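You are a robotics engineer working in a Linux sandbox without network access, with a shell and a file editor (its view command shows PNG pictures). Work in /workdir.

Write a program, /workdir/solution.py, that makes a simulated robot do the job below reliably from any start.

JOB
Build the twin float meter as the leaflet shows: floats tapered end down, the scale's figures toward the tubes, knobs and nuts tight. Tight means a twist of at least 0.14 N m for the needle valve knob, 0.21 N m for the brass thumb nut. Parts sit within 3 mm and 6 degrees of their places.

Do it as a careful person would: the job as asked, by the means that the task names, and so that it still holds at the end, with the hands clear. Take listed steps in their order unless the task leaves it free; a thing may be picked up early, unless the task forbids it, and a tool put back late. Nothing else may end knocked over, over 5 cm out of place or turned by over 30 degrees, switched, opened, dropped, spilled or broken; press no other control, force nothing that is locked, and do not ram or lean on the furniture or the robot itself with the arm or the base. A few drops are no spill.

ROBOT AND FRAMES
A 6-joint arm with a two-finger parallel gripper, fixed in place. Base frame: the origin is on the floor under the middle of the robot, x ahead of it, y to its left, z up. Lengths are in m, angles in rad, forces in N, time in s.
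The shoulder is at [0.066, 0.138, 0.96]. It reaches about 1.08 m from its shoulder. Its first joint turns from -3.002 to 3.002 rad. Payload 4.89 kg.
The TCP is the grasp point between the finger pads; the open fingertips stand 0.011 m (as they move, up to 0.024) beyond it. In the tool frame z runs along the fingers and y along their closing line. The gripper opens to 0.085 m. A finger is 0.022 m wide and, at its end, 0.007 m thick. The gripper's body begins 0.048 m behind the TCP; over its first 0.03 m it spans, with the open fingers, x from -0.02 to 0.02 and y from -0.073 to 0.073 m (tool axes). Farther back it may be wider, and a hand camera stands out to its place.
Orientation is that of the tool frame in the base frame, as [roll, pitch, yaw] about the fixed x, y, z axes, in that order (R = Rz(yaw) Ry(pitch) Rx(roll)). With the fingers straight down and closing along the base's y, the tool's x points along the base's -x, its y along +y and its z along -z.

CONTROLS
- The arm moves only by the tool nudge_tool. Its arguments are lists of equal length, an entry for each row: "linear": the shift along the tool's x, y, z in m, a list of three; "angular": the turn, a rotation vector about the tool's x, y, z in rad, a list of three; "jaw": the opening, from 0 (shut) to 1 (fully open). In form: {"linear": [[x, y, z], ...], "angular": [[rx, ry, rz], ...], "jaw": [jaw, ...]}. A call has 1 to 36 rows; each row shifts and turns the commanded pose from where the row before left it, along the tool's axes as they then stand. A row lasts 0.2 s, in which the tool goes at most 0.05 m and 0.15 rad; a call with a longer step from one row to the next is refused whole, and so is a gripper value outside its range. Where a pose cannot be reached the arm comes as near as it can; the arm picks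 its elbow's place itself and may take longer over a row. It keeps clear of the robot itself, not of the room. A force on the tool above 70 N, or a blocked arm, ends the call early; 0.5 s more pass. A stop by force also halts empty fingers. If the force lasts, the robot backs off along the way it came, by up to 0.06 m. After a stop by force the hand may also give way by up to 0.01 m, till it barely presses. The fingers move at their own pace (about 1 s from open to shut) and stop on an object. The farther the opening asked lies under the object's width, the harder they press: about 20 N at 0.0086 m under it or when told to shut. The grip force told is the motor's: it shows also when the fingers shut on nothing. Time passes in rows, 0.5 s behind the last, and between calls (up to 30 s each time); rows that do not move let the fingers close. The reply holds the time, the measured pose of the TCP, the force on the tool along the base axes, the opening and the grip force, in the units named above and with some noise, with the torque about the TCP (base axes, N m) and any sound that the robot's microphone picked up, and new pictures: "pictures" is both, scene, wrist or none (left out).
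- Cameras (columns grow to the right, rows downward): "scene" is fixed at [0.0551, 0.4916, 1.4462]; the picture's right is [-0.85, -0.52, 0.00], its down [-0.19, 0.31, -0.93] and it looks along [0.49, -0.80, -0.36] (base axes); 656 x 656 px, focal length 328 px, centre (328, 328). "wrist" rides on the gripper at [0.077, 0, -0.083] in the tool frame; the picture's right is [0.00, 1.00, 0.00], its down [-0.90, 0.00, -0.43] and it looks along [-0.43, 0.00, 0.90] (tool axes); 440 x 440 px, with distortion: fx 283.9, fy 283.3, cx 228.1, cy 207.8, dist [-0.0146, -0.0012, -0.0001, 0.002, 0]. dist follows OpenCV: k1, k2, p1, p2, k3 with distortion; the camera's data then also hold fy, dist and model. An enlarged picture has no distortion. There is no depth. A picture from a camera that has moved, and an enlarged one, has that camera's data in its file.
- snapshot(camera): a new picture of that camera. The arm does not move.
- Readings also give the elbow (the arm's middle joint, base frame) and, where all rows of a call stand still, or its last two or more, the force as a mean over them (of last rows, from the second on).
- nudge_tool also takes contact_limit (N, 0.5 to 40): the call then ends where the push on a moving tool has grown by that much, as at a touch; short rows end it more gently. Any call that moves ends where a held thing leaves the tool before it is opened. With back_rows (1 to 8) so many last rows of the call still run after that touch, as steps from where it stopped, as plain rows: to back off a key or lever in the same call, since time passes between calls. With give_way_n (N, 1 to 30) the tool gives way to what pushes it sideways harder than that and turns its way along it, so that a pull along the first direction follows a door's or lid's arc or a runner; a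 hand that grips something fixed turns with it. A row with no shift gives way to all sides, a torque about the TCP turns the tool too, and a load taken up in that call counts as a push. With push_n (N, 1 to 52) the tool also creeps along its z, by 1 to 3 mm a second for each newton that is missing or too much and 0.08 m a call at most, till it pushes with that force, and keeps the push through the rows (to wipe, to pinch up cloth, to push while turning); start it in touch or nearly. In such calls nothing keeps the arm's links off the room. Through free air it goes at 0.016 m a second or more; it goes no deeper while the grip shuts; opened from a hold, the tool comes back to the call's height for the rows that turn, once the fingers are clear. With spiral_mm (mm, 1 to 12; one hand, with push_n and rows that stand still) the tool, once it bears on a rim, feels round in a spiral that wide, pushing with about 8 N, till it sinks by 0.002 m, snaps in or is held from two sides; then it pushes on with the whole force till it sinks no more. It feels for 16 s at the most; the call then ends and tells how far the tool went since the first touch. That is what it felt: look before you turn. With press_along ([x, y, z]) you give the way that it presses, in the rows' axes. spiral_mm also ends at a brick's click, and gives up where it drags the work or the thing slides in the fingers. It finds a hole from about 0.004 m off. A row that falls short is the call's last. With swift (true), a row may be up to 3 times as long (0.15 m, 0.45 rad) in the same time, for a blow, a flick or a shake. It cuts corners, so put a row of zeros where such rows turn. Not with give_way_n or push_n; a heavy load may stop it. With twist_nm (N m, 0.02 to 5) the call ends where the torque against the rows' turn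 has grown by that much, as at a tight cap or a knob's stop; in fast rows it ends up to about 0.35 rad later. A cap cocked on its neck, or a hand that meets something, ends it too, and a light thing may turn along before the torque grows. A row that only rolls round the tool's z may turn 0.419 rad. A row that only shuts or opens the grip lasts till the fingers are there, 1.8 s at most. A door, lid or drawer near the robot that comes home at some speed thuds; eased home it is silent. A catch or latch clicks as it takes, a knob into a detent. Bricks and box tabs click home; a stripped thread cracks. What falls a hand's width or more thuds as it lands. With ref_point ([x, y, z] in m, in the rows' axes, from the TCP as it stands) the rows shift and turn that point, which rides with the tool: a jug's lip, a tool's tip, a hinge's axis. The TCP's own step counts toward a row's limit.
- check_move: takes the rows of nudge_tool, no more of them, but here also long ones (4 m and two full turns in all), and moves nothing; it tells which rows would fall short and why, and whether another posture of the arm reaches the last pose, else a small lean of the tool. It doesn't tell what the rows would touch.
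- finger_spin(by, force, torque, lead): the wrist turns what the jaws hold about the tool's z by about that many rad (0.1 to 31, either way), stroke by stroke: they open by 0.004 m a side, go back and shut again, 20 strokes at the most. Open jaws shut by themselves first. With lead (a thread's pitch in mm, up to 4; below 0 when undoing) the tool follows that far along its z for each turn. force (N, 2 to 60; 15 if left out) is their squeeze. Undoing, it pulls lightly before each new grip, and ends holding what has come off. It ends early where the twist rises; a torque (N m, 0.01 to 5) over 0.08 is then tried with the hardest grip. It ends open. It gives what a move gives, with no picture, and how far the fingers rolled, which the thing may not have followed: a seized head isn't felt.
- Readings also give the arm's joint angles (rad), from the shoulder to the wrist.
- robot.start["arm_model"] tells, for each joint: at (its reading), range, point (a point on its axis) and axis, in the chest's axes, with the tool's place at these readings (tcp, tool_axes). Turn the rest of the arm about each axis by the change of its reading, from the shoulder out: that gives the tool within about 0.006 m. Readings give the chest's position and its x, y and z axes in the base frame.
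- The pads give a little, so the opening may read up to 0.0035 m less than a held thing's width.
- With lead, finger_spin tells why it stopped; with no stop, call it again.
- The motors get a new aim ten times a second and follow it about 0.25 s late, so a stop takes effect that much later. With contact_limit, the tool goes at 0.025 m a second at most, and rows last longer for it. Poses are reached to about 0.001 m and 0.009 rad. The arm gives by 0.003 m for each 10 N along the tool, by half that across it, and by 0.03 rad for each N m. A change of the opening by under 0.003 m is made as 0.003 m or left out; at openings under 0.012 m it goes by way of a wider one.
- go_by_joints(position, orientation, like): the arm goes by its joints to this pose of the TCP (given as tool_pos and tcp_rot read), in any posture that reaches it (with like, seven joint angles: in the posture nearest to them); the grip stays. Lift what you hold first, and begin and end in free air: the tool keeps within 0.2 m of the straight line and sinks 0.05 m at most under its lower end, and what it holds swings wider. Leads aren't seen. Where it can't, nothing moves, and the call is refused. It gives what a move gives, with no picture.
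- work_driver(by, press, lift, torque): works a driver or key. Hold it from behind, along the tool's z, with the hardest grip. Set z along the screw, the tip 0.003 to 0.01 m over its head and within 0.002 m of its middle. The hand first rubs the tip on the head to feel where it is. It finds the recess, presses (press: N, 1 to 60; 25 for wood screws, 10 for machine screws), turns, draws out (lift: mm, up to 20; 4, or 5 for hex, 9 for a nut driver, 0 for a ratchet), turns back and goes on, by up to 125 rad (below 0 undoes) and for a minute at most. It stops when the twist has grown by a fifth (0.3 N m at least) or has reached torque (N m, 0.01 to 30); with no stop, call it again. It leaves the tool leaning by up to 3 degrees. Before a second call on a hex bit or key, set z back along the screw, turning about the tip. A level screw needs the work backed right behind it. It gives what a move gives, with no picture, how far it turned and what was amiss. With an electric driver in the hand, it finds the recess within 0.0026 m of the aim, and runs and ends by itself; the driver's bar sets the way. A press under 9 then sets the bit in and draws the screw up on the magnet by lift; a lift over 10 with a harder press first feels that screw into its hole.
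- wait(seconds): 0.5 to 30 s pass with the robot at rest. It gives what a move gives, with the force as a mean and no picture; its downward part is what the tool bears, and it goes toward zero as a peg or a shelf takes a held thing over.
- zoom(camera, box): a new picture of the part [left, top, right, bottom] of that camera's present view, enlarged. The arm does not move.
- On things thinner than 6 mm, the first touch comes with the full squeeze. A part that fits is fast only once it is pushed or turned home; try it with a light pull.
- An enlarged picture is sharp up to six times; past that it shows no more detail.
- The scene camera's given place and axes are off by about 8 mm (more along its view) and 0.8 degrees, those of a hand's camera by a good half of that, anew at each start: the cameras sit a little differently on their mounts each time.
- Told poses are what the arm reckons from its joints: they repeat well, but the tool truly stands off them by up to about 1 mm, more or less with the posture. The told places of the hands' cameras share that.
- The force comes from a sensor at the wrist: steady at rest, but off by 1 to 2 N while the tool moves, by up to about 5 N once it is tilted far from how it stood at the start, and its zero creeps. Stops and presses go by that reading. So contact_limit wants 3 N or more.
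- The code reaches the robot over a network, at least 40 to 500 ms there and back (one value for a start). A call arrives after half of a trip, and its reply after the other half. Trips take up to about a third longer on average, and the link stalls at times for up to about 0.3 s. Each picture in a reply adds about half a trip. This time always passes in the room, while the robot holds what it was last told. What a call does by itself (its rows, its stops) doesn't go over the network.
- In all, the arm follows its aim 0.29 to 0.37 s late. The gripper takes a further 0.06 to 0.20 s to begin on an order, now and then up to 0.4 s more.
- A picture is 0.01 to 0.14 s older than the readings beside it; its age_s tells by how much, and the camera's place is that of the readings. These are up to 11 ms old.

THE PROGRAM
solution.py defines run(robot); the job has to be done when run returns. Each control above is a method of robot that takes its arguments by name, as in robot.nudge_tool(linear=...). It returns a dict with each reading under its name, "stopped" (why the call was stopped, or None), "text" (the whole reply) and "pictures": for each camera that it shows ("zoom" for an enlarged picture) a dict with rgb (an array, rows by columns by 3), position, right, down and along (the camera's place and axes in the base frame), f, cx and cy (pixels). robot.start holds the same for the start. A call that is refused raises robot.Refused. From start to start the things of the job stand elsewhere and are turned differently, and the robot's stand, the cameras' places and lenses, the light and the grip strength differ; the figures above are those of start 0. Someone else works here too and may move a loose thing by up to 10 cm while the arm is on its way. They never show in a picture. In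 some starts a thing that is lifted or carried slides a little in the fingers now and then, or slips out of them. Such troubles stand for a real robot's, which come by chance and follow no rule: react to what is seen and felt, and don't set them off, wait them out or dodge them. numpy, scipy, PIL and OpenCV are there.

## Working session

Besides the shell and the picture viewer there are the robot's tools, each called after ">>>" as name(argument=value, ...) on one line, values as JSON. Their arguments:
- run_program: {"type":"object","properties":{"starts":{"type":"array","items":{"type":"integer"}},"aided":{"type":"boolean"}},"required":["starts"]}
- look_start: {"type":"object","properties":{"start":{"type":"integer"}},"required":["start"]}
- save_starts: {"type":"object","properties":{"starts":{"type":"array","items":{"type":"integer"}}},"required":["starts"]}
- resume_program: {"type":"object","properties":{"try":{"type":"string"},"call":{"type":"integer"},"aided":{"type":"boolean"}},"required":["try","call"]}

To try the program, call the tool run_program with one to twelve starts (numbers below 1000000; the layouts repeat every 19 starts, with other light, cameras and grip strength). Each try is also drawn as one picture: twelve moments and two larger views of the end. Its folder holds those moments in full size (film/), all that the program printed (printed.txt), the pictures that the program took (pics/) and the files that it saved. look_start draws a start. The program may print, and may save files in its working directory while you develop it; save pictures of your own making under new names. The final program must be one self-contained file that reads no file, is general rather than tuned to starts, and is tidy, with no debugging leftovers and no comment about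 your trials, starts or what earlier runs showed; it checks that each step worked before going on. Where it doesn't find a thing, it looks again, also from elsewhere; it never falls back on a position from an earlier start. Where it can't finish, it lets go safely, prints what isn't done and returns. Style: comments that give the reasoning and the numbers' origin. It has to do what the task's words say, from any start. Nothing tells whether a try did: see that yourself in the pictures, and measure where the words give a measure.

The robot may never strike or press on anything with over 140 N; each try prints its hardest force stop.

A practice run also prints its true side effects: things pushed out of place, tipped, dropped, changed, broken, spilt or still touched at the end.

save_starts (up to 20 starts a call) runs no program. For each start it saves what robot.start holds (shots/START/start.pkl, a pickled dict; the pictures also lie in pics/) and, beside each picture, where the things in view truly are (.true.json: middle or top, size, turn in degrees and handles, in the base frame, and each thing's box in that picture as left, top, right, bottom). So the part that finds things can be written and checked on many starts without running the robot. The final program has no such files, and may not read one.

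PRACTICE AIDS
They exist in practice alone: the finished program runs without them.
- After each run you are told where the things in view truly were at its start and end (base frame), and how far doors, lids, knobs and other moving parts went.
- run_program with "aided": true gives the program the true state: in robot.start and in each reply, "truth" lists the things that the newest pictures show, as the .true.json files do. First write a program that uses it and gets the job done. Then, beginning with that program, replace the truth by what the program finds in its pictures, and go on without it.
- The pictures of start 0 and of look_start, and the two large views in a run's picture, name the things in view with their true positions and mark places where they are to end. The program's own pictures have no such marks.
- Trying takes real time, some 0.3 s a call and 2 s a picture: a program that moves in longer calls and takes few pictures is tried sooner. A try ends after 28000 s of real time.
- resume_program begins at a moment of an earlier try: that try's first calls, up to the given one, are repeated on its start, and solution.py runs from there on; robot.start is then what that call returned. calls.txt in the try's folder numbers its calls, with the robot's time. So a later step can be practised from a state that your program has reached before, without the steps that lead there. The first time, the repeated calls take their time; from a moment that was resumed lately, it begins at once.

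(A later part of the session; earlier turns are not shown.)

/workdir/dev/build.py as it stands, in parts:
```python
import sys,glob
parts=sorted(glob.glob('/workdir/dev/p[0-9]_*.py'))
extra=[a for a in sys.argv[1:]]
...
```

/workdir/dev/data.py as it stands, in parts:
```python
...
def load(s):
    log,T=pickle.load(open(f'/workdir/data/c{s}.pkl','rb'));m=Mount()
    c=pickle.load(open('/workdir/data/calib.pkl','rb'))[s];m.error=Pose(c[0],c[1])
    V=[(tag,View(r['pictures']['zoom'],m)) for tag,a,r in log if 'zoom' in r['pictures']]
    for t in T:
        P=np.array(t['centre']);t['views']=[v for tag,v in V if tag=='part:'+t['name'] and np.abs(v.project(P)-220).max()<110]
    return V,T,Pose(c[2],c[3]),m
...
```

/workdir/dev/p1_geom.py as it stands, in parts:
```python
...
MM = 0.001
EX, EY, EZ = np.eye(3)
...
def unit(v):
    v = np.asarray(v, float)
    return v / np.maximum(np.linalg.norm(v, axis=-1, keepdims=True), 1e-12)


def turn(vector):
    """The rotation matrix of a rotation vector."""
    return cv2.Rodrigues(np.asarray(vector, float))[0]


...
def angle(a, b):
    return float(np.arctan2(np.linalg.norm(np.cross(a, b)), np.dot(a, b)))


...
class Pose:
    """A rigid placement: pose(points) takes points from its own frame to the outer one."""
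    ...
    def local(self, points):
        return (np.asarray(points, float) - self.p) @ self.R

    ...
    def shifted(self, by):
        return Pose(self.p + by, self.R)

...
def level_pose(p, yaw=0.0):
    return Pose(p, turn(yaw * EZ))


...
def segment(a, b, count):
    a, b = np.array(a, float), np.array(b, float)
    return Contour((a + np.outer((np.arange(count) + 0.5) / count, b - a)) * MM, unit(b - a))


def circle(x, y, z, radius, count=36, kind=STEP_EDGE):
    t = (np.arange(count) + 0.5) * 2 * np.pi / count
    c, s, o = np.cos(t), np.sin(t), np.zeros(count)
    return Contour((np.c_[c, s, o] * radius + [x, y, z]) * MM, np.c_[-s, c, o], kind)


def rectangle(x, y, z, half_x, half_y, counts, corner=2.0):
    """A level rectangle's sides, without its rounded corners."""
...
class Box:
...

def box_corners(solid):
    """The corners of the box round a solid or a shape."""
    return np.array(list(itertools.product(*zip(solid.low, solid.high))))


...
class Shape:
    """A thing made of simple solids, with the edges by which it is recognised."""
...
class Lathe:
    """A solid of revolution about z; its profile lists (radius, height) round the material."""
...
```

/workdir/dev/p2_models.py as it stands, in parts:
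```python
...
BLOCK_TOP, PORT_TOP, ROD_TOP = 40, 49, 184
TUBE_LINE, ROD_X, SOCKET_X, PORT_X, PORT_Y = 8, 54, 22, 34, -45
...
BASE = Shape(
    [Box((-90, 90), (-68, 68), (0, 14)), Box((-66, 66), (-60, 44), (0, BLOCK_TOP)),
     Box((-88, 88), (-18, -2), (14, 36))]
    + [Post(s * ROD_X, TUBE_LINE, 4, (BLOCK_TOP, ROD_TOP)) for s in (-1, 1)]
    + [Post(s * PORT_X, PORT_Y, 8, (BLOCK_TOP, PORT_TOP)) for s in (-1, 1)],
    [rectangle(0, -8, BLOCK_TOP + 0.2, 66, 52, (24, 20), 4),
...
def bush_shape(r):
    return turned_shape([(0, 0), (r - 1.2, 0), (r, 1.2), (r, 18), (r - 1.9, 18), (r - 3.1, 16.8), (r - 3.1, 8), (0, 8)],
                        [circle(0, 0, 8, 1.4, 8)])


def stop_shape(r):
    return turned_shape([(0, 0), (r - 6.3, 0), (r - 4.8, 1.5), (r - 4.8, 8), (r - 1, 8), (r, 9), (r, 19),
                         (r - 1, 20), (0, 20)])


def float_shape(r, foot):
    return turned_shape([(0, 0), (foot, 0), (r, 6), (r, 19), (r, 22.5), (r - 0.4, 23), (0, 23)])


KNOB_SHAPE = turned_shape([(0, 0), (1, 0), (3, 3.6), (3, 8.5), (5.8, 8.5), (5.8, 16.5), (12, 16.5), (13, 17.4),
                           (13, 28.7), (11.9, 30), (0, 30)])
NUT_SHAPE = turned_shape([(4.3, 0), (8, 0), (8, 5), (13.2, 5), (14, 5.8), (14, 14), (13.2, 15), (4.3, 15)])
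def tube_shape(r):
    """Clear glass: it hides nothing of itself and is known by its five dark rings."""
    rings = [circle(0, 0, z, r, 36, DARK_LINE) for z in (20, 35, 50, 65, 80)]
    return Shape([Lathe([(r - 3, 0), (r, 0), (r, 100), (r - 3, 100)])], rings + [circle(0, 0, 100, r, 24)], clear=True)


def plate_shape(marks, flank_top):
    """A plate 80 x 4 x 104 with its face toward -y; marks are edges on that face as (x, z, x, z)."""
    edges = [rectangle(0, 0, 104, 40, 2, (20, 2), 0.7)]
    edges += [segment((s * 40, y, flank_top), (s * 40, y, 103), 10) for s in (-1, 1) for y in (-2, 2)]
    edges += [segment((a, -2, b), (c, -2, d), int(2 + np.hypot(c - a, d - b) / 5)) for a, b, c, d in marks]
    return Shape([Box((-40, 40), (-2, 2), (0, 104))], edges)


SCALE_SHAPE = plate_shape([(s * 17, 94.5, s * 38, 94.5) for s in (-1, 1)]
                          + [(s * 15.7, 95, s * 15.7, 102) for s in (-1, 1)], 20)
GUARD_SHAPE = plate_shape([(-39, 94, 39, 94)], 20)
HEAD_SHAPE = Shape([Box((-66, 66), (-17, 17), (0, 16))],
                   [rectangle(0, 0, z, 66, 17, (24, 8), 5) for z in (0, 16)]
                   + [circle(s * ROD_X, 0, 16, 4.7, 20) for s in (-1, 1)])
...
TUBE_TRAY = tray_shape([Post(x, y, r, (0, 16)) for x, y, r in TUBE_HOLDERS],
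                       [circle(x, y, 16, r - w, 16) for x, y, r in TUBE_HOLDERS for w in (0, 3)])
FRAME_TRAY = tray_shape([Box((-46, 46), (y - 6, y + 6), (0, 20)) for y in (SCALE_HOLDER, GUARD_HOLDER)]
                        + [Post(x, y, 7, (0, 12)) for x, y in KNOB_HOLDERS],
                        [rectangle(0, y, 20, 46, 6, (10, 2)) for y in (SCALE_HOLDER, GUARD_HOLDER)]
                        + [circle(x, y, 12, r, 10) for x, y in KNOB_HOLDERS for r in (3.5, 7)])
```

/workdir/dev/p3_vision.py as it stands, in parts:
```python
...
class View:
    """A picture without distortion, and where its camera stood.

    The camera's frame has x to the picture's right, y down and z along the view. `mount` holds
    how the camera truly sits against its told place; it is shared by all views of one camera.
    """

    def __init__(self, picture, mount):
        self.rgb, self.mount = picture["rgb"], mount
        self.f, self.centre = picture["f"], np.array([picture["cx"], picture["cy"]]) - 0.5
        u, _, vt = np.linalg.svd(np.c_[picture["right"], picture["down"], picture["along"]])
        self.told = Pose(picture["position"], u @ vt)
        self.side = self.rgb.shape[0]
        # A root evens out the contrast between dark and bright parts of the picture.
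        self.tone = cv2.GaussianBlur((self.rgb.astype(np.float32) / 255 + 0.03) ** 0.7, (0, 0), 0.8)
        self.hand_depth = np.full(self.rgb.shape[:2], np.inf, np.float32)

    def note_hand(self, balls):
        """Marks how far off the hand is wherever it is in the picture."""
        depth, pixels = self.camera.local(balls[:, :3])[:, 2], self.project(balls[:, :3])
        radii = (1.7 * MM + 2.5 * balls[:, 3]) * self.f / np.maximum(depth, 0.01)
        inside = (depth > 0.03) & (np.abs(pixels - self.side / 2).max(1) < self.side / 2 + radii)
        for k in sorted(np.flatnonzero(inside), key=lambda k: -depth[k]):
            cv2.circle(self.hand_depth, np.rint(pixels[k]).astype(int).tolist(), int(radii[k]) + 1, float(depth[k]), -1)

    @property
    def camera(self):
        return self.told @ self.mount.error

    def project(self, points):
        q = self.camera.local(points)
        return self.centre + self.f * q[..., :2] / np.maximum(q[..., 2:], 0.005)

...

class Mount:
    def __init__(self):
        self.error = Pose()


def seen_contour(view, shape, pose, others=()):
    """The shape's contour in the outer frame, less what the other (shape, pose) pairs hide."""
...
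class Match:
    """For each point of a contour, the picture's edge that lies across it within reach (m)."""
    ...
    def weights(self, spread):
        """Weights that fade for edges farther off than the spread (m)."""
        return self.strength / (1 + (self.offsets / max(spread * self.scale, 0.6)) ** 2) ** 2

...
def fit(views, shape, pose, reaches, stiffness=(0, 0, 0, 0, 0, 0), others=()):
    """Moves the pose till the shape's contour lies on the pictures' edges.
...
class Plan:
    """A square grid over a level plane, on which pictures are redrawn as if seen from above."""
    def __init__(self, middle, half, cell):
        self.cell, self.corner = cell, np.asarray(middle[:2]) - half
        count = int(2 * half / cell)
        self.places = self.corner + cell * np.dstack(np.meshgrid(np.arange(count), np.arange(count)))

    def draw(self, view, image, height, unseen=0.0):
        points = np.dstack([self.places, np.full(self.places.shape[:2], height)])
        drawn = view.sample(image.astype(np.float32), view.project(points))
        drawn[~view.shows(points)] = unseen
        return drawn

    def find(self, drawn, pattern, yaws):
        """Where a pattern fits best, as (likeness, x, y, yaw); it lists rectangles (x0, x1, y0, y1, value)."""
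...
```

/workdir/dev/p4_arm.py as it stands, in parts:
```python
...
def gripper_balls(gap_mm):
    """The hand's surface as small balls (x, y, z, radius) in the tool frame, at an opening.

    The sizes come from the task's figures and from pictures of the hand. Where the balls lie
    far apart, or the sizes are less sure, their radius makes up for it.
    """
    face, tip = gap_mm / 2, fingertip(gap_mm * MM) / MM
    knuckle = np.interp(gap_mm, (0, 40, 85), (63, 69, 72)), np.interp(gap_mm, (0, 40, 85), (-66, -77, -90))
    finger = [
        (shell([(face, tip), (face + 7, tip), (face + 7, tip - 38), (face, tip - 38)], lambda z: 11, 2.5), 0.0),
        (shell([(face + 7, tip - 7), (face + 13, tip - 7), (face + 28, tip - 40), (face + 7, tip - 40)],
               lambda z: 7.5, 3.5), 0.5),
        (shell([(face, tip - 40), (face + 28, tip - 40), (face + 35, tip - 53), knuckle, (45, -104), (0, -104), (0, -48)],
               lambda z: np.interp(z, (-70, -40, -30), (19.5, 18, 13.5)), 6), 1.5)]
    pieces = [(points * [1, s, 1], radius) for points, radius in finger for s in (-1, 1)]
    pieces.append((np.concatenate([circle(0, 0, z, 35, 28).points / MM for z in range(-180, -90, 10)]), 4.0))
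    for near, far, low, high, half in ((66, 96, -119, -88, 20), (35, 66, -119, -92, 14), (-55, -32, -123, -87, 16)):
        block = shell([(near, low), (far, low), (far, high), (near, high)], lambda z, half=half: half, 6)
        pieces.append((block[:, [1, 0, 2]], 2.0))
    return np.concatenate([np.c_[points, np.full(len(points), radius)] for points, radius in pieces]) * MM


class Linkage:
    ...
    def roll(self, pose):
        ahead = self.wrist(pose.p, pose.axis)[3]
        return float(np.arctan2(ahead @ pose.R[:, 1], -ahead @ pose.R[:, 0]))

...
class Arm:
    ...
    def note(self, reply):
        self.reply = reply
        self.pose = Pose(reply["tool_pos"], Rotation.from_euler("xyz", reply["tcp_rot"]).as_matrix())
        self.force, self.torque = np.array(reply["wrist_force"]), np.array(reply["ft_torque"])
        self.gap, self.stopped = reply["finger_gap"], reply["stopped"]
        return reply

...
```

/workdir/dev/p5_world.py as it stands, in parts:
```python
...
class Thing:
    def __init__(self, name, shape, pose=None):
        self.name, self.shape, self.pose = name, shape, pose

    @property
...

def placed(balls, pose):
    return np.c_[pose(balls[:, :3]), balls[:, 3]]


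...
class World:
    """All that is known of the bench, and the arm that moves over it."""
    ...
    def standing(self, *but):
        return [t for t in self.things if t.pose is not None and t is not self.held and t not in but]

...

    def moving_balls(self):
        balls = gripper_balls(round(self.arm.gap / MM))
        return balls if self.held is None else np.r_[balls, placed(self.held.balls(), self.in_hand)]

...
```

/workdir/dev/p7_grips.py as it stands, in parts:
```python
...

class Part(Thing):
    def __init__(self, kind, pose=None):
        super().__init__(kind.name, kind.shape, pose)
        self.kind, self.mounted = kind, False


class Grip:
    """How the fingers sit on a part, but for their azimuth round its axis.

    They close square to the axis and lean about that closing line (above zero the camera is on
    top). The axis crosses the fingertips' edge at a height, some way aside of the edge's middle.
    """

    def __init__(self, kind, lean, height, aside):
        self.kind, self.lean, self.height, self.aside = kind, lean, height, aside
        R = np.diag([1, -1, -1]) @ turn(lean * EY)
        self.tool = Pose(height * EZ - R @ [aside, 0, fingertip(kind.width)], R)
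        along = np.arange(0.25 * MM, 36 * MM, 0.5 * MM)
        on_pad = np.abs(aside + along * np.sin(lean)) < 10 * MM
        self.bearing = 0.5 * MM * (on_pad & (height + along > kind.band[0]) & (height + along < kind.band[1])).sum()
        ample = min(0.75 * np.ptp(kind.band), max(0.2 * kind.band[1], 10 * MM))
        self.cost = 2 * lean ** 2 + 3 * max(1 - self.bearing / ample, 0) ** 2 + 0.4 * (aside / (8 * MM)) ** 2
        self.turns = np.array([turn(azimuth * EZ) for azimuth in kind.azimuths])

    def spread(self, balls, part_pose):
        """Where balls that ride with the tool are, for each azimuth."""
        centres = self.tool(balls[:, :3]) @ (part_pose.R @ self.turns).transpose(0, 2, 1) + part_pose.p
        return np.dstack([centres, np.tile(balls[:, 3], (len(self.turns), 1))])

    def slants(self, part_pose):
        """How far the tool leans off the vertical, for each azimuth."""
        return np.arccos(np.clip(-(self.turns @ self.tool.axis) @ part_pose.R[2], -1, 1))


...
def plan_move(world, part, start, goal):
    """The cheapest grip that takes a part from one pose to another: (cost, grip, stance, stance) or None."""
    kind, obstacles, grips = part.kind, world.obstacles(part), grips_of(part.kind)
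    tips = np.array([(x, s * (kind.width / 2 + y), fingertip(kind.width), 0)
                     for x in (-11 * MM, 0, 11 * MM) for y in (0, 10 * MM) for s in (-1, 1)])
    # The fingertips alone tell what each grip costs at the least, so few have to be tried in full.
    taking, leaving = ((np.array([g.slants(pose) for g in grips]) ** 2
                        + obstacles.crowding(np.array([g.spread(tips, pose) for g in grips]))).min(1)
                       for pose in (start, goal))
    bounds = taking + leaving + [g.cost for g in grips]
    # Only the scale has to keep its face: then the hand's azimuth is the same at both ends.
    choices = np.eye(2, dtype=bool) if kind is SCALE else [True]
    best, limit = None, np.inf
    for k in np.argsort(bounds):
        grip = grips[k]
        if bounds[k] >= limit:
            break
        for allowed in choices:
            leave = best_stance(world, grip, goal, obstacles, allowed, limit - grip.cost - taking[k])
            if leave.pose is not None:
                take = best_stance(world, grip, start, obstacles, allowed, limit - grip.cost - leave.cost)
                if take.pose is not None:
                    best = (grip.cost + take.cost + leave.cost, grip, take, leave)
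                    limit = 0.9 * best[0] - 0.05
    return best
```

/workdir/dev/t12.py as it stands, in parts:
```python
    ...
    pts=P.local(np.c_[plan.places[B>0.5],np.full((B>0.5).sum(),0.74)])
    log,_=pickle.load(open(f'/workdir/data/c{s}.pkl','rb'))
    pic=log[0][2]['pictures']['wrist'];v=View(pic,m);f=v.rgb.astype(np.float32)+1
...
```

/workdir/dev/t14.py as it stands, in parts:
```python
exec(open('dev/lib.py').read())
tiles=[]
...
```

View /workdir/pics/a.png

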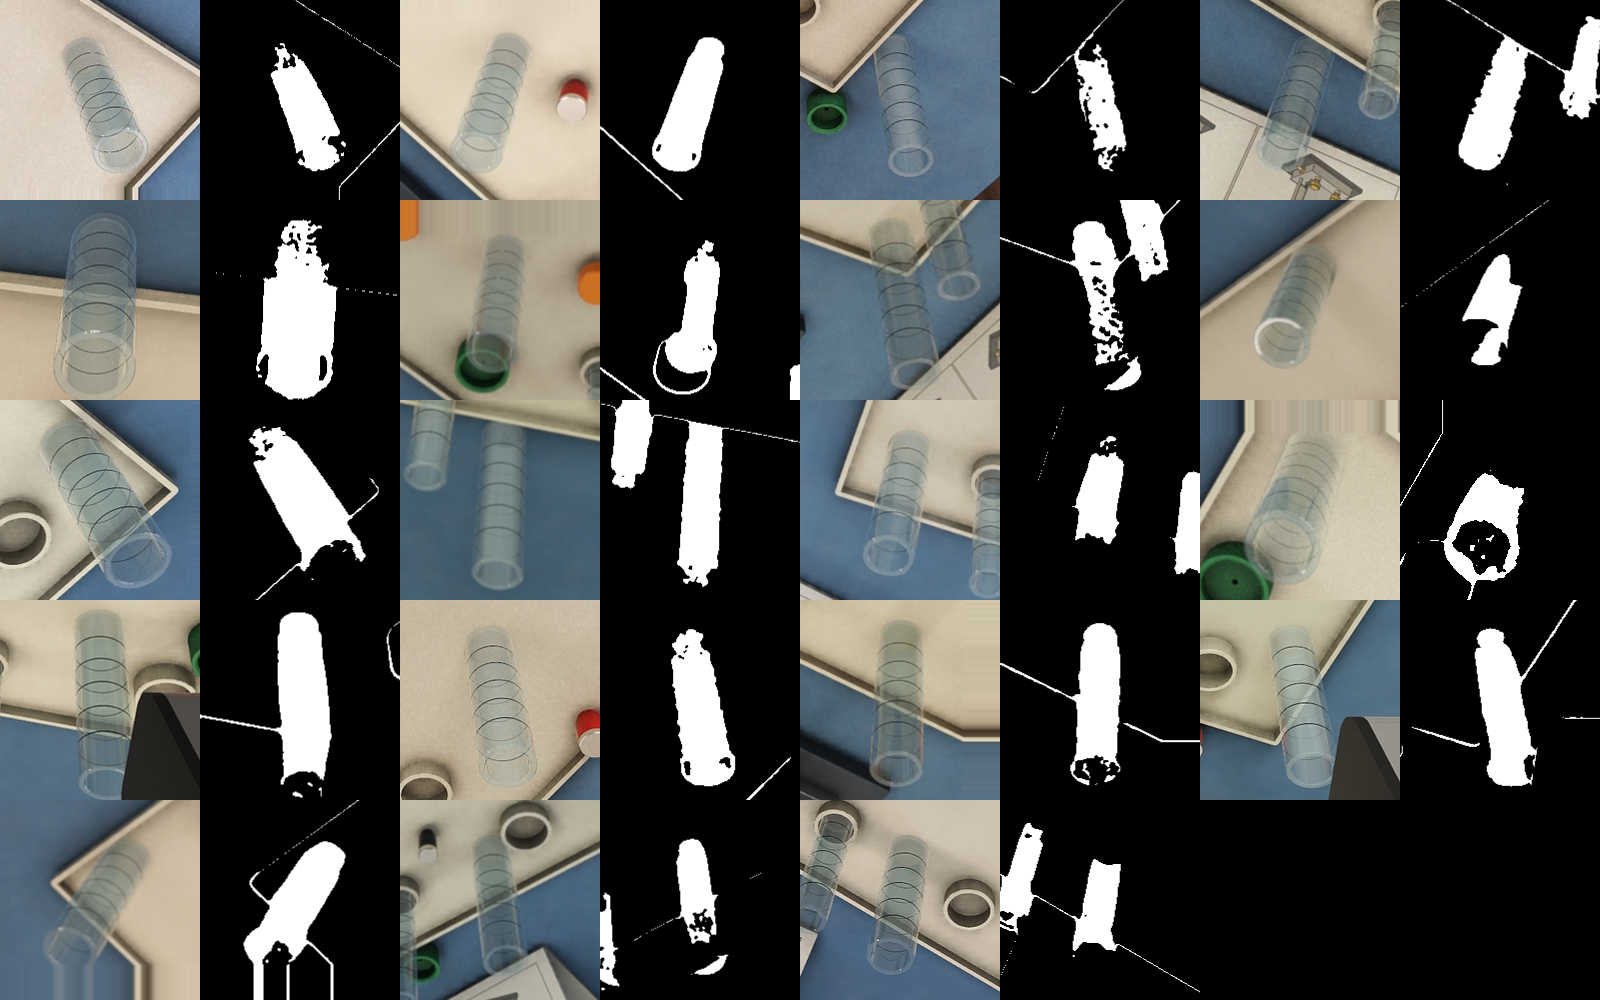

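```bash
cd /workdir; mkdir -p dev/old; cp dev/p?_*.py dev/old/; 
git mv 2>/dev/null; mv dev/p1_geom.py dev/p10_geom.py; mv dev/p2_models.py dev/p20_models.py; mv dev/p3_vision.py dev/p30_vision.py; mv dev/p4_arm.py dev/p40_arm.py; mv dev/p5_world.py dev/p50_world.py; mv dev/p6_eyes.py dev/p70_eyes.py; mv dev/p7_grips.py dev/p60_grips.py
sed -i 's/p\[0-9\]_\*/p[0-9][0-9]_*/' dev/lib.py dev/build.py
python3 - <<'E'
import re
p='/workdir/dev/p10_geom.py';s=open(p).read()
s=s.replace('''def box_corners(solid):''','''class Tent:
    """A roof on the ground: its ridge runs along x, `front` behind the edge at y = 0."""

    def __init__(self, half, front, back, height):
        self.low, self.high = np.array([[-half, 0, 0], [half, back, height]]) * MM
        self.corners = np.array([(s * half, y, z) for s in (-1, 1) for y, z in ((0, 0), (front, height), (back, 0))]) * MM
        self.normals = unit([(1, 0, 0), (-1, 0, 0), (0, -height, front), (0, height, back - front)])
        self.offsets = (self.corners @ self.normals.T).max(0)

    def distance(self, points):
        return (points @ self.normals.T - self.offsets).max(-1)


def box_corners(solid):''')
open(p,'w').write(s)

p='/workdir/dev/p20_models.py';s=open(p).read()
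s=s.replace('''    return Shape([Lathe([(r - 3, 0), (r, 0), (r, 100), (r - 3, 100)])], rings + [circle(0, 0, 100, r, 24)], clear=True)''',
'''    return Shape([Lathe([(r - 3, 0), (r, 0), (r, 100), (r - 3, 100)])], rings + [circle(0, 0, z, r, 20) for z in (0, 100)],
                 [(0, 0, (r, 0), (r, 100), 12)], clear=True)''')
s=s.replace('''def plate_shape(marks, flank_top):''','''def plate_shape(marks):''').replace('''    edges = [rectangle(0, 0, 104, 40, 2, (20, 2), 0.7)]
    edges += [segment((s * 40, y, flank_top), (s * 40, y, 103), 10) for s in (-1, 1) for y in (-2, 2)]''','''    edges = [rectangle(0, 0, z, 40, 2, (16, 2), 0.7) for z in (0, 104)]
    edges += [segment((s * 40, y, 1), (s * 40, y, 103), 12) for s in (-1, 1) for y in (-2, 2)]''').replace("for s in (-1, 1)], 20)","for s in (-1, 1)])").replace("[(-39, 94, 39, 94)], 20)","[(-39, 94, 39, 94)])")
s=s.replace("float_shape(r, foot):","float_shape(r, foot):")
s+='''

# An A3 sheet that leans back by 27 degrees. It is found within 6 mm, so it is made 8 mm wider.
LEAFLET = Shape([Tent(218, 135, 260, 270)], [])


# -------------------------------------------------------------------- paints

class Paint:
    """A colour, as windows of hue (degrees), saturation and value; each may count less than fully.

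    The windows hold about 98 % of a paint's pixels, once the bench is balanced to BENCH_BLUE.
    """
    SOFTNESS = np.array([3, 0.06, 0.06], np.float32)

    def __init__(self, *windows):
        self.windows = [(np.array(w[:3], np.float32).T, w[3] if len(w) > 3 else 1) for w in windows]

    def likeness(self, hsv):
        return np.max([weight * np.clip(np.minimum(hsv - low, high - hsv) / self.SOFTNESS + 0.5, 0, 1).min(-1)
                       for (low, high), weight in self.windows], 0)


BENCH_BLUE = np.array([78, 102, 125]) / 255
ANY_HUE = (-70, 310)
RED = Paint(((-15, 14), (0.5, 2), (0.15, 2)))
ORANGE = Paint(((15, 32), (0.7, 2), (0.25, 2)))
YELLOW = Paint(((41, 56), (0.66, 2), (0.25, 2)))
GREEN = Paint(((105, 155), (0.35, 2), (0.04, 2)))
BLUE = Paint(((213, 235), (0.5, 2), (0.15, 2)))
BLACK = Paint((ANY_HUE, (-1, 0.55), (-1, 0.22)))
WHITE = Paint((ANY_HUE, (-1, 0.13), (0.5, 2)))
# Where brass glints it is plain white, which speaks neither for it nor against it.
BRASS = Paint(((24, 46), (0.34, 0.72), (0.25, 2)), (ANY_HUE, (-1, 0.4), (0.93, 2), 0.5))
# Glass tints the beige trays and the blue bench toward the hues that lie between the two.
GLASS = Paint(((52, 206), (-1, 0.33), (0.28, 2)))


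class Coat:
    """A convex piece of a thing in one paint. With `beyond`, a direction and a distance (mm), it is
    drawn only for eyes on the far side of that plane: there it covers the coats listed before."""

    def __init__(self, paint, points, beyond=None):
        self.paint, self.points, self.beyond = paint, points, beyond

    def shows(self, eye):
        return self.beyond is None or eye @ self.beyond[0] > self.beyond[1] * MM


def hoops(*profile, at=(0, 0)):
    """Points round an upright axis, at each (radius, height) of a profile."""
    return np.concatenate([circle(*at, z, r, 16).points for r, z in profile])


def block(xs, ys, zs):
    return box_corners(Box(xs, ys, zs))


# What the fixtures have in the paints of the parts.
BASE_COATS = ([Coat(BLACK, block((-92, 92), (-70, 70), (0, 14))), Coat(WHITE, block((-68, 68), (-62, 46), (14, 42)))]
              + [Coat(BRASS, hoops((11, BLOCK_TOP), (11, PORT_TOP), at=(s * PORT_X, PORT_Y))) for s in (-1, 1)]
              + [Coat(BRASS, block(sorted((s * 66, s * 90)), (-21, 1), (14, 38))) for s in (-1, 1)])
LEAFLET_COATS = [Coat(None, LEAFLET.solids[0].corners)]


# --------------------------------------------------------------------- parts

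ROUND = np.radians(np.arange(0, 360, 10))
ACROSS, ENDWISE = np.radians([0, 180]), np.radians([90, 270])


class Kind:
    """A sort of part. The pads may bear on it across `width`, between the heights of `band` (mm),
    with the tool's x at one of the azimuths round the part's axis. The last coat without a
    `beyond` is the one by which it is looked for. `mirrored` parts may go in either end up."""

    def __init__(self, name, shape, coats, width, band, azimuths=ROUND, mirrored=False):
        self.name, self.shape, self.coats, self.mirrored = name, shape, coats, mirrored
        self.azimuths, self.turned = azimuths, azimuths is ROUND
        self.width, self.band = width * MM, np.array(band) * MM
        self.paint = [coat.paint for coat in coats if coat.beyond is None][-1]
        self.hull = np.concatenate([coat.points for coat in coats])


def bush_kind(name, r):
    return Kind(name, bush_shape(r), [Coat(GREEN, hoops((r - 1.2, 0), (r, 1.2), (r, 18)))], 2 * r, (1.2, 18))


def tube_kind(name, r):
    return Kind(name, tube_shape(r), [Coat(GLASS, hoops((r, 0), (r, 100)))], 2 * r, (60, 100), mirrored=True)


def float_kind(name, r, foot, paint):
    cap = hoops((r, 19), (r, 23))
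    coats = [Coat(WHITE, cap), Coat(paint, hoops((foot, 0), (r, 6), (r, 19))), Coat(WHITE, cap, (EZ, 19))]
    return Kind(name, float_shape(r, foot), coats, 2 * r, (6, 22.5))


def stop_kind(name, r):
    coats = [Coat(ORANGE, hoops((r - 6.3, 0), (r - 4.8, 1.5), (r - 4.8, 8))), Coat(ORANGE, hoops((r, 8.5), (r, 19.5)))]
    return Kind(name, stop_shape(r), coats, 2 * r, (9, 19))


STEM = hoops((5.8, 8.5), (5.8, 16.5))
KNOB = Kind("needle valve knob", KNOB_SHAPE,
            [Coat(WHITE, hoops((1, 0), (3, 3.6), (3, 8.5))), Coat(BRASS, STEM), Coat(YELLOW, hoops((13, 17), (13, 29.5))),
             Coat(BRASS, STEM, (-EZ, -16.5))], 26, (17.4, 28.7))
WIDE_BUSH, NARROW_BUSH = bush_kind("wide tube bush", 16.5), bush_kind("narrow tube bush", 13.5)
WIDE_TUBE, NARROW_TUBE = tube_kind("wide sight tube", 13), tube_kind("narrow sight tube", 10)
WIDE_FLOAT, NARROW_FLOAT = float_kind("wide float", 9, 6, RED), float_kind("narrow float", 6.25, 4, BLACK)
WIDE_STOP, NARROW_STOP = stop_kind("wide float stop", 14.5), stop_kind("narrow float stop", 11.5)
# The plates are held by their edges: at their slots a finger on a face would meet the stops.
SCALE = Kind("scale plate", SCALE_SHAPE,
             [Coat(WHITE, block((-40, 40), (-2, 2), (0, 104))), Coat(RED, block((-38, -16), (-2, -2), (95, 103)), (-EY, 2)),
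              Coat(BLACK, block((16, 38), (-2, -2), (95, 103)), (-EY, 2))], 80, (60, 104), ENDWISE)
GUARD = Kind("splash guard", GUARD_SHAPE,
             [Coat(GLASS, block((-40, 40), (-2, 2), (0, 94))), Coat(BLUE, block((-40, 40), (-2, 2), (94, 104)))],
             80, (60, 104), ENDWISE)
HEAD = Kind("head block", HEAD_SHAPE, [Coat(BLUE, block((-66, 66), (-17, 17), (0, 16)))], 34, (0, 16), ACROSS, True)
NUT = Kind("brass thumb nut", NUT_SHAPE, [Coat(BRASS, hoops((8, 0), (8, 5))), Coat(BRASS, hoops((14, 5.4), (14, 14.6)))],
           28, (5.8, 14))
'''
open(p,'w').write(s)

p='/workdir/dev/p60_grips.py';s=open(p).read()
a=s.index('ROUND = ');b=s.index('class Grip:')
s=s[:a]+s[b:]
open(p,'w').write(s)

p='/workdir/dev/p50_world.py';s=open(p).read()
s=s.replace('''    def __init__(self, name, shape, pose=None):
        self.name, self.shape, self.pose = name, shape, pose
''','''    def __init__(self, name, shape, pose=None, coats=()):
        self.name, self.shape, self.pose, self.coats = name, shape, pose, coats
''').replace('''def placed(balls, pose):''','''class Part(Thing):
    def __init__(self, kind, pose=None):
        super().__init__(kind.name, kind.shape, pose, [Coat(None, kind.hull)])
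        self.kind, self.mounted = kind, False


def placed(balls, pose):''')
s=s.replace('''    def moving_balls(self):''','''    def floor(self, point):
        """The height of the broad, level surface at or under a point."""
        tops = [thing.pose.p[2] + solid.high[2] for thing in self.things if not isinstance(thing, Part)
                for solid in thing.shape.solids if isinstance(solid, Box) and min((solid.high - solid.low)[:2]) > 0.1
                and solid.distance(np.r_[thing.pose.local(point)[:2], solid.high[2]]) <= 0]
        return max([self.bench_height] + [top for top in tops if top < point[2] + 3 * MM])

    def moving_balls(self):''')
open(p,'w').write(s)

p='/workdir/dev/p30_vision.py';s=open(p).read()
s=s.replace('''        self.hand_depth = np.full(self.rgb.shape[:2], np.inf, np.float32)
''','''        self.hand_depth = np.full(self.rgb.shape[:2], np.inf, np.float32)
        self.hsv, self.likenesses = None, {}

    def likeness(self, paint):
        """How much each pixel looks like the paint, from 0 to 1."""
        if self.hsv is None:
            balanced = cv2.GaussianBlur(self.rgb * (self.mount.gain / 255).astype(np.float32), (0, 0), 1.2)
            self.hsv = cv2.cvtColor(balanced, cv2.COLOR_RGB2HSV)
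            self.hsv[..., 0] = (self.hsv[..., 0] + 60) % 360 - 60
        if paint not in self.likenesses:
            self.likenesses[paint] = paint.likeness(self.hsv)
        return self.likenesses[paint]

    def outline(self, points):
        """The convex outline of points in the picture, in sixteenths of a pixel."""
        return cv2.convexHull(np.rint(16 * np.clip(self.project(points), -5e4, 5e4)).astype(np.int32))
''').replace('''class Mount:
    def __init__(self):
        self.error = Pose()
''','''class Mount:
    """What is learnt about a camera: how it sits against its told place, and its colour cast."""

    def __init__(self):
        self.error, self.gain = Pose(), np.ones(3)
''').replace('''    The camera's frame has x to the picture's right, y down and z along the view. `mount` holds
    how the camera truly sits against its told place; it is shared by all views of one camera.
''','''    The camera's frame has x to the picture's right, y down and z along the view. The mount is
    shared by all views of one camera.
''').replace('''        count = int(2 * half / cell)''','''        count = round(2 * half / cell)''')
open(p,'w').write(s)
E
cat > dev/p65_recognise.py <<'E'


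# --------------------------------------------------------- recognising parts

@functools.lru_cache(None)
def attitudes(kind):
    """The ways in which a part may stand, lean or lie, as rotations."""
    if kind.turned:
        tilts = ((0, 1), (22, 8), (56, 12), (90, 20), (124, 12), (158, 8), (180, 1))
    else:
        tilts = ((0, 24), (90, 24), (-90, 24), (180, 24))
    return [turn(2 * np.pi * k / count * EZ) @ turn(np.radians(tilt) * EX) for tilt, count in tilts
            for k in range(count) if 0 <= tilt <= 90 or not kind.mirrored]


def is_level(R):
    return abs(R[2, 2]) > np.cos(0.02)


class Evidence:
    """What some views show of the paints, but for what the things that are known account for."""

    def __init__(self, views, known):
        self.views, self.known, self.maps = views, known, {}

    def votes(self, view, paint):
        """For each pixel, from 1 (the paint) to -1 (another); 0 where it tells nothing."""
        if (view, paint) not in self.maps:
            open_to_view = np.ones(view.rgb.shape[:2], np.uint8)
            for thing in self.known:
                for coat in thing.coats:
                    points = thing.pose(coat.points)
                    if coat.paint in (None, paint) and view.camera.local(points)[:, 2].max() > 0.02:
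                        cv2.fillConvexPoly(open_to_view, view.outline(points), 0, shift=4)
            self.maps[view, paint] = (2 * view.likeness(paint) - 1) * cv2.erode(open_to_view, np.ones((5, 5)))
        return self.maps[view, paint]

    def spots(self, paint, plan, height, allowed, count=6):
        """The places where the views agree best on a patch of the paint, at about a height."""
        votes = np.array([plan.draw(view, self.votes(view, paint), height) for view in self.views])
        share = np.maximum(votes, 0).sum(0) / np.maximum(np.abs(votes).sum(0), 1.5) * allowed
        share = cv2.GaussianBlur(share, (0, 0), 3 * MM / plan.cell)
        places = []
        while len(places) < count and share.max() > 0.1:
            # A broad patch gives one place: its middle.
            _, patches = cv2.connectedComponents((share > 0.6 * share.max()).astype(np.uint8))
            patch = patches == patches.flat[share.argmax()]
            places.append(np.r_[plan.places[patch].mean(0), height])
            share[cv2.dilate(patch.astype(np.uint8), np.ones((round(16 * MM / plan.cell) | 1,) * 2)) > 0] = 0
        return places

    def near(self, place, count=4):
        """The views that show a place, the sharpest first, and one from each standpoint."""
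        views = sorted((v for v in self.views if v.shows(place, 6)), key=lambda v: -v.scale(place) * min(
            v.side / 2 - np.abs(v.project(place) - v.side / 2).max(), 25 * MM * v.scale(place)) / v.scale(place))
        return [v for k, v in enumerate(views)
                if all(np.linalg.norm(v.told.p - w.told.p) > 0.01 for w in views[:k])][:count]


class Shadows:
    """Slides a part's outlines, as the views would cast them on the floor, over the paints there."""
    CELLS = 64

    def __init__(self, evidence, views, kind, place, floor):
        self.kind, self.views, self.place, self.floor = kind, views, place, floor
        self.plan = Plan(place, kind.shape.size * 1.1, kind.shape.size * 2.2 / self.CELLS)
        self.paints = list(dict.fromkeys(coat.paint for coat in kind.coats))
        self.spectra = np.fft.rfft2([[self.plan.draw(view, evidence.votes(view, paint), floor)
                                      for paint in self.paints] for view in views])

    def slide(self, R):
        """The votes that the part gathers in an attitude where it gathers most, and its pose there."""
        pose = Pose(self.place - R @ self.kind.shape.middle, R)
        pose = pose.shifted((self.floor - pose(self.kind.hull)[:, 2].min()) * EZ)
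        labels = np.zeros((len(self.views), self.CELLS, self.CELLS), np.uint8)
        for view, drawn in zip(self.views, labels):
            eye = view.camera.p
            for coat in self.kind.coats:
                if coat.shows(pose.local(eye)):
                    rays = pose(coat.points) - eye
                    cast = eye[:2] + rays[:, :2] * (self.floor - eye[2]) / np.minimum(rays[:, 2:], -0.02)
                    cells = np.rint(16 * (cast - self.plan.corner) / self.plan.cell).astype(np.int32)
                    cv2.fillConvexPoly(drawn, cv2.convexHull(cells), 1 + self.paints.index(coat.paint), shift=4)
        outlines = labels[:, None] == 1 + np.arange(len(self.paints))[:, None, None]
        votes = np.fft.irfft2((self.spectra * np.fft.rfft2(outlines).conj()).sum((0, 1)))
        reach = self.CELLS // 4
        votes = np.roll(votes, (reach, reach), (0, 1))[:2 * reach + 1, :2 * reach + 1]
        row, column = np.unravel_index(votes.argmax(), votes.shape)
        return votes.max(), pose.shifted(np.array([column - reach, row - reach, 0]) * self.plan.cell)

    def polish(self, votes, pose):
        """Tries small turns of a part that doesn't stand level."""
        for step in (0.16, 0.08, 0.04):
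            for axis in (EZ, unit(np.cross(pose.axis, EZ)), pose.axis)[:2 if self.kind.turned else 3]:
                tries = [self.slide(turn(s * step * axis) @ pose.R) for s in (-1, 1)]
                votes, pose = max([(votes, pose)] + tries, key=lambda t: t[0])
        return votes, pose


class Finding:
    """A pose for a part, and how well the views bear it out.

    `cover` is the share of its outline that has the right paint, `spill` the share of the rim
    round it that has its paint too, and `support` the share of its edges that are seen.
    """

    def __init__(self, evidence, views, kind, pose):
        self.kind, self.pose = kind, pose
        inside, outside, edges = [[0]], [[-1]], [[0]]
        others = [(thing.shape, thing.pose) for thing in evidence.known]
        for view in views:
            labels = np.zeros(view.rgb.shape[:2], np.uint8)
            for k, coat in enumerate(kind.coats):
                if coat.shows(pose.local(view.camera.p)):
                    cv2.fillConvexPoly(labels, view.outline(pose(coat.points)), k + 1, shift=4)
            scale = view.scale(pose(kind.shape.middle))
            rim = cv2.dilate(labels, np.ones((round(6 * MM * scale) | 1,) * 2)) > 0
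            free = np.isinf(view.hand_depth)
            stride = max(round((scale * 0.7 * MM) ** 2), 1)
            inside += [evidence.votes(view, coat.paint)[(labels == k + 1) & free][::stride] for k, coat in enumerate(kind.coats)]
            outside.append(evidence.votes(view, kind.paint)[rim & (labels == 0) & free][::stride])
            contour = seen_contour(view, kind.shape, pose, others)
            if len(contour.points):
                edges.append(Match(view, contour, MM).weights(0.4 * MM))
        inside, outside, edges = map(np.concatenate, (inside, outside, edges))
        self.cover, self.spill = (np.maximum(v, 0).sum() / max(np.abs(v).sum(), 0.5 * len(v)) for v in (inside, outside))
        self.support, self.edges = edges.mean(), len(edges) / len(views)
        self.quality = self.cover - self.spill + self.support

    @property
    def middle(self):
        return self.pose(self.kind.shape.middle)


def rest(world, kind, pose):
    """The pose moved onto the floor that its lowest point is near to."""
    points = pose(kind.hull)
    lowest = points[points[:, 2] < points[:, 2].min() + 0.5 * MM].mean(0)
    return pose.shifted((world.floor(lowest + 3 * MM * EZ) - points[:, 2].min()) * EZ)


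def refit(world, evidence, views, kind, pose, reaches):
    """Fits a loose part's edges. It stays on its floor, and level if it was."""
    tilting = 1e5 if is_level(pose.R) else 0
    others = [(thing.shape, thing.pose) for thing in evidence.known
              if np.linalg.norm(thing.middle - pose.p) < thing.shape.size / 2 + 0.12]
    for rounds in (reaches[:-2], reaches[-2:]):
        pose, _ = fit(views, kind.shape, pose, rounds, (0, 0, 1e3, tilting, tilting, 0), others)
        pose = rest(world, kind, pose)
    return Finding(evidence, views, kind, pose)


def recognise(world, evidence, kind, place):
    """The best finding for a part of a kind that may be near a place, or None without a view of it."""
    views = evidence.near(place)
    if not views:
        return None
    shadows = Shadows(evidence, views, kind, place, world.floor(place))
    _, pose = max((shadows.slide(R) for R in attitudes(kind)[::3]), key=lambda t: t[0])
    place = pose(kind.shape.middle)
    views = evidence.near(place) or views
    shadows = Shadows(evidence, views, kind, place, world.floor(place))
    tries = sorted((shadows.slide(R) for R in attitudes(kind)), key=lambda t: -t[0])
    if tries[0][0] <= 0:
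        return None
    # The best few that differ from each other, and the same turned end for end.
    picks = []
    for votes, pose in tries:
        if votes > (0.3 if is_level(pose.R) else 0.6) * tries[0][0] and (len(picks) < 4 or is_level(pose.R)) and all(
                angle(pose.axis, other.axis) > 0.3 + 0.3 * (is_level(pose.R) == is_level(other.R)) for other in picks):
            picks.append(pose if is_level(pose.R) else shadows.polish(votes, pose)[1])
    reach = max(kind.shape.size / 25 / MM, 2)
    findings = [refit(world, evidence, views, kind, pose, (reach, 0.7 * reach, 1.5, 1.5, 1, 1)) for pose in picks]
    most = max(f.edges for f in findings)
    # Edges that are found count for a pose, and those that are missing against it.
    return max(findings, key=lambda f: f.cover - f.spill + (f.support - 0.3) * f.edges / most + 0.03 * is_level(f.pose.R))
E
cat > dev/t15.py <<'E'
exec(open('dev/lib.py').read())
KINDS={k.name:k for k in (KNOB,WIDE_BUSH,NARROW_BUSH,WIDE_TUBE,NARROW_TUBE,WIDE_FLOAT,NARROW_FLOAT,WIDE_STOP,NARROW_STOP,SCALE,GUARD,HEAD,NUT)}
def mkworld(s):
    V,T,P,m=load(s)
    log,_=pickle.load(open(f'/workdir/data/c{s}.pkl','rb'))
    for tag,a,r in log:
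        if 'zoom' in r['pictures']:
            v=[v for t,v in V if v.rgb.shape==r['pictures']['zoom']['rgb'].shape and np.array_equal(v.rgb[:3],r['pictures']['zoom']['rgb'][:3])][0]
            v.note_hand(placed(gripper_balls(85),Pose(a['tool_pos'],Rotation.from_euler('xyz',a['tcp_rot']).as_matrix())))
    vs=[v for t,v in V if t in('obl','top')]
    f=np.concatenate([v.rgb[::4,::4].reshape(-1,3) for v in vs]).astype(float)+1
    b=(f[:,2]>1.3*f[:,0])&(f[:,1]>1.15*f[:,0])&(f[:,2]>40)
    m.gain=BENCH_BLUE*255/np.median(f[b],0)
    w=World.__new__(World);w.bench_height=0.74;w.held=None
    v=View(log[0][2]['pictures']['wrist'],m);f=v.rgb.astype(np.float32)+1
    pl=Plan(P([0,0.15,0]),0.4,4*MM)
    light=np.clip((f.min(2)/np.percentile(f.min(2),95)-0.5)*3,0,1)
    r=pl.find(pl.draw(v,light,0.74,0.3),[(-235,235,-20,25,-1),(-210,210,0,25,1)],P.yaw+np.arange(-.3,.31,.03))
    w.things=[Thing('base',BASE,P,BASE_COATS),Thing('leaflet',LEAFLET,level_pose((r[1],r[2],0.74),r[3]),LEAFLET_COATS)]
    for t in T:
        if 'tray' in t['name']: w.things.append(Thing(t['name'],TUBE_TRAY if 'tube' in t['name'] else FRAME_TRAY,level_pose([*t['centre'][:2],0.74],np.radians(t['yaw']))))
    return w,V,T,P,vs
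if __name__=='__main__':
  for s in map(int,sys.argv[1:]):
    w,V,T,P,vs=mkworld(s);t0=time.time()
    plan=Plan(P([0,0.05,0]),0.6,3*MM);loc=P.local(np.dstack([plan.places,plan.places[...,0]*0+.74]))
    allowed=(np.abs(loc[...,0])<0.53)&(loc[...,1]>-0.25)&(loc[...,1]<0.37)
    ev=Evidence(vs,w.standing())
    for kind in KINDS.values():
        if kind in(SCALE,GUARD): continue
        spots=ev.spots(kind.paint,plan,0.75,allowed)
        F=[f for f in (recognise(w,ev,kind,p) for p in spots) if f]
        line=f'{s} {kind.name:18s} n={len(spots)}'
        used=set()
        for t in T:
            if t['name']==kind.name:
                f=min(F,key=lambda f:np.linalg.norm(f.middle-t['centre'])) if F else None
                if f is None: line+=' NONE';continue
                e=np.linalg.norm(f.middle-t['centre'])/MM;tl=np.degrees(angle(f.pose.axis,EZ))
                if e<10: used|={id(g) for g in F if np.linalg.norm(g.middle-f.middle)<0.01}
                line+=f" | e{e:.1f} tilt {tl:.0f}/{t['tilt']} c{f.cover:.2f} s{f.spill:.2f} e{f.support:.2f} q{f.quality:.2f}"+(' BAD' if e>3 or abs(tl-t['tilt'])>9 else '')
        print(line,'| false',[round(f.quality,2) for f in F if id(f) not in used])
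    print('time',round(time.time()-t0,1))
E
python3 dev/t15.py 2 3 2>&1 | sed 's/np.float64//g'
```

```text
2 needle valve knob  n=4 | e0.9 tilt 0/0 c0.86 s0.00 e0.55 q1.42 | e2.0 tilt 88/90 c0.69 s0.00 e0.41 q1.10 | false []
2 wide tube bush     n=2 | e1.7 tilt 0/0 c0.92 s0.00 e0.58 q1.50 | false [(0.51)]
2 narrow tube bush   n=2 | e1.3 tilt 0/0 c0.46 s0.00 e0.52 q0.98 | false [(0.79)]
2 wide sight tube    n=6 | e1.0 tilt 0/0 c0.66 s0.01 e0.31 q0.95 | false [(0.2), (0.07)]
2 narrow sight tube  n=6 | e1.4 tilt 0/0 c0.65 s0.01 e0.29 q0.93 | false [(0.7), (0.36), (0.74), (0.06)]
2 wide float         n=2 | e1.5 tilt 4/0 c0.76 s0.00 e0.41 q1.16 | false [(0.94)]
2 narrow float       n=6 | e1.7 tilt 0/0 c0.74 s0.17 e0.52 q1.09 | false []
2 wide float stop    n=6 | e1.4 tilt 0/0 c0.86 s0.00 e0.58 q1.44 | false [(0.84), (0.0), (0.86)]
2 narrow float stop  n=6 | e1.9 tilt 0/0 c0.83 s0.00 e0.55 q1.38 | false [(0.79)]
2 head block         n=6 | e0.8 tilt 0/0 c0.85 s0.00 e0.70 q1.55 | false [(0.17), (0.81), (0.0)]
2 brass thumb nut    n=6 | e1.0 tilt 20/22 c0.77 s0.03 e0.49 q1.23 | e1.0 tilt 0/0 c0.66 s0.02 e0.49 q1.13 | false []
time 17.0
3 needle valve knob  n=4 | e1.5 tilt 55/56 c0.55 s0.00 e0.44 q0.99 | e1.1 tilt 0/0 c0.88 s0.00 e0.53 q1.40 | false []
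3 wide tube bush     n=4 | e1.2 tilt 0/0 c0.91 s0.00 e0.51 q1.42 | false [(0.78)]
3 narrow tube bush   n=4 | e0.2 tilt 0/0 c0.87 s0.00 e0.47 q1.34 | false [(0.84), (0.83), (0.76)]
3 wide sight tube    n=6 | e1.3 tilt 0/0 c0.82 s0.12 e0.26 q0.96 | false []
3 narrow sight tube  n=6 | e61.5 tilt 0/0 c0.92 s0.33 e0.15 q0.74 BAD | false [(0.66), (0.58), (0.74), (0.62), (0.14)]
3 wide float         n=3 | e435.0 tilt 0/0 c0.00 s0.00 e0.08 q0.08 BAD | false [(0.08), (0.8)]
3 narrow float       n=6 | e1.6 tilt 0/0 c0.72 s0.02 e0.43 q1.12 | false [(0.72)]
3 wide float stop    n=6 | e0.9 tilt 0/0 c0.91 s0.00 e0.45 q1.36 | false [(0.8), (0.75)]
3 narrow float stop  n=6 | e1.1 tilt 58/57 c0.86 s0.02 e0.41 q1.25 | false [(0.64), (0.0), (0.65)]
3 head block         n=4 | e0.3 tilt 0/0 c0.82 s0.00 e0.69 q1.51 | false [(1.01), (0.2)]
3 brass thumb nut    n=6 | e0.6 tilt 0/0 c0.83 s0.01 e0.44 q1.26 | e1.5 tilt 0/0 c0.86 s0.12 e0.48 q1.22 | false []
time 17.8
```

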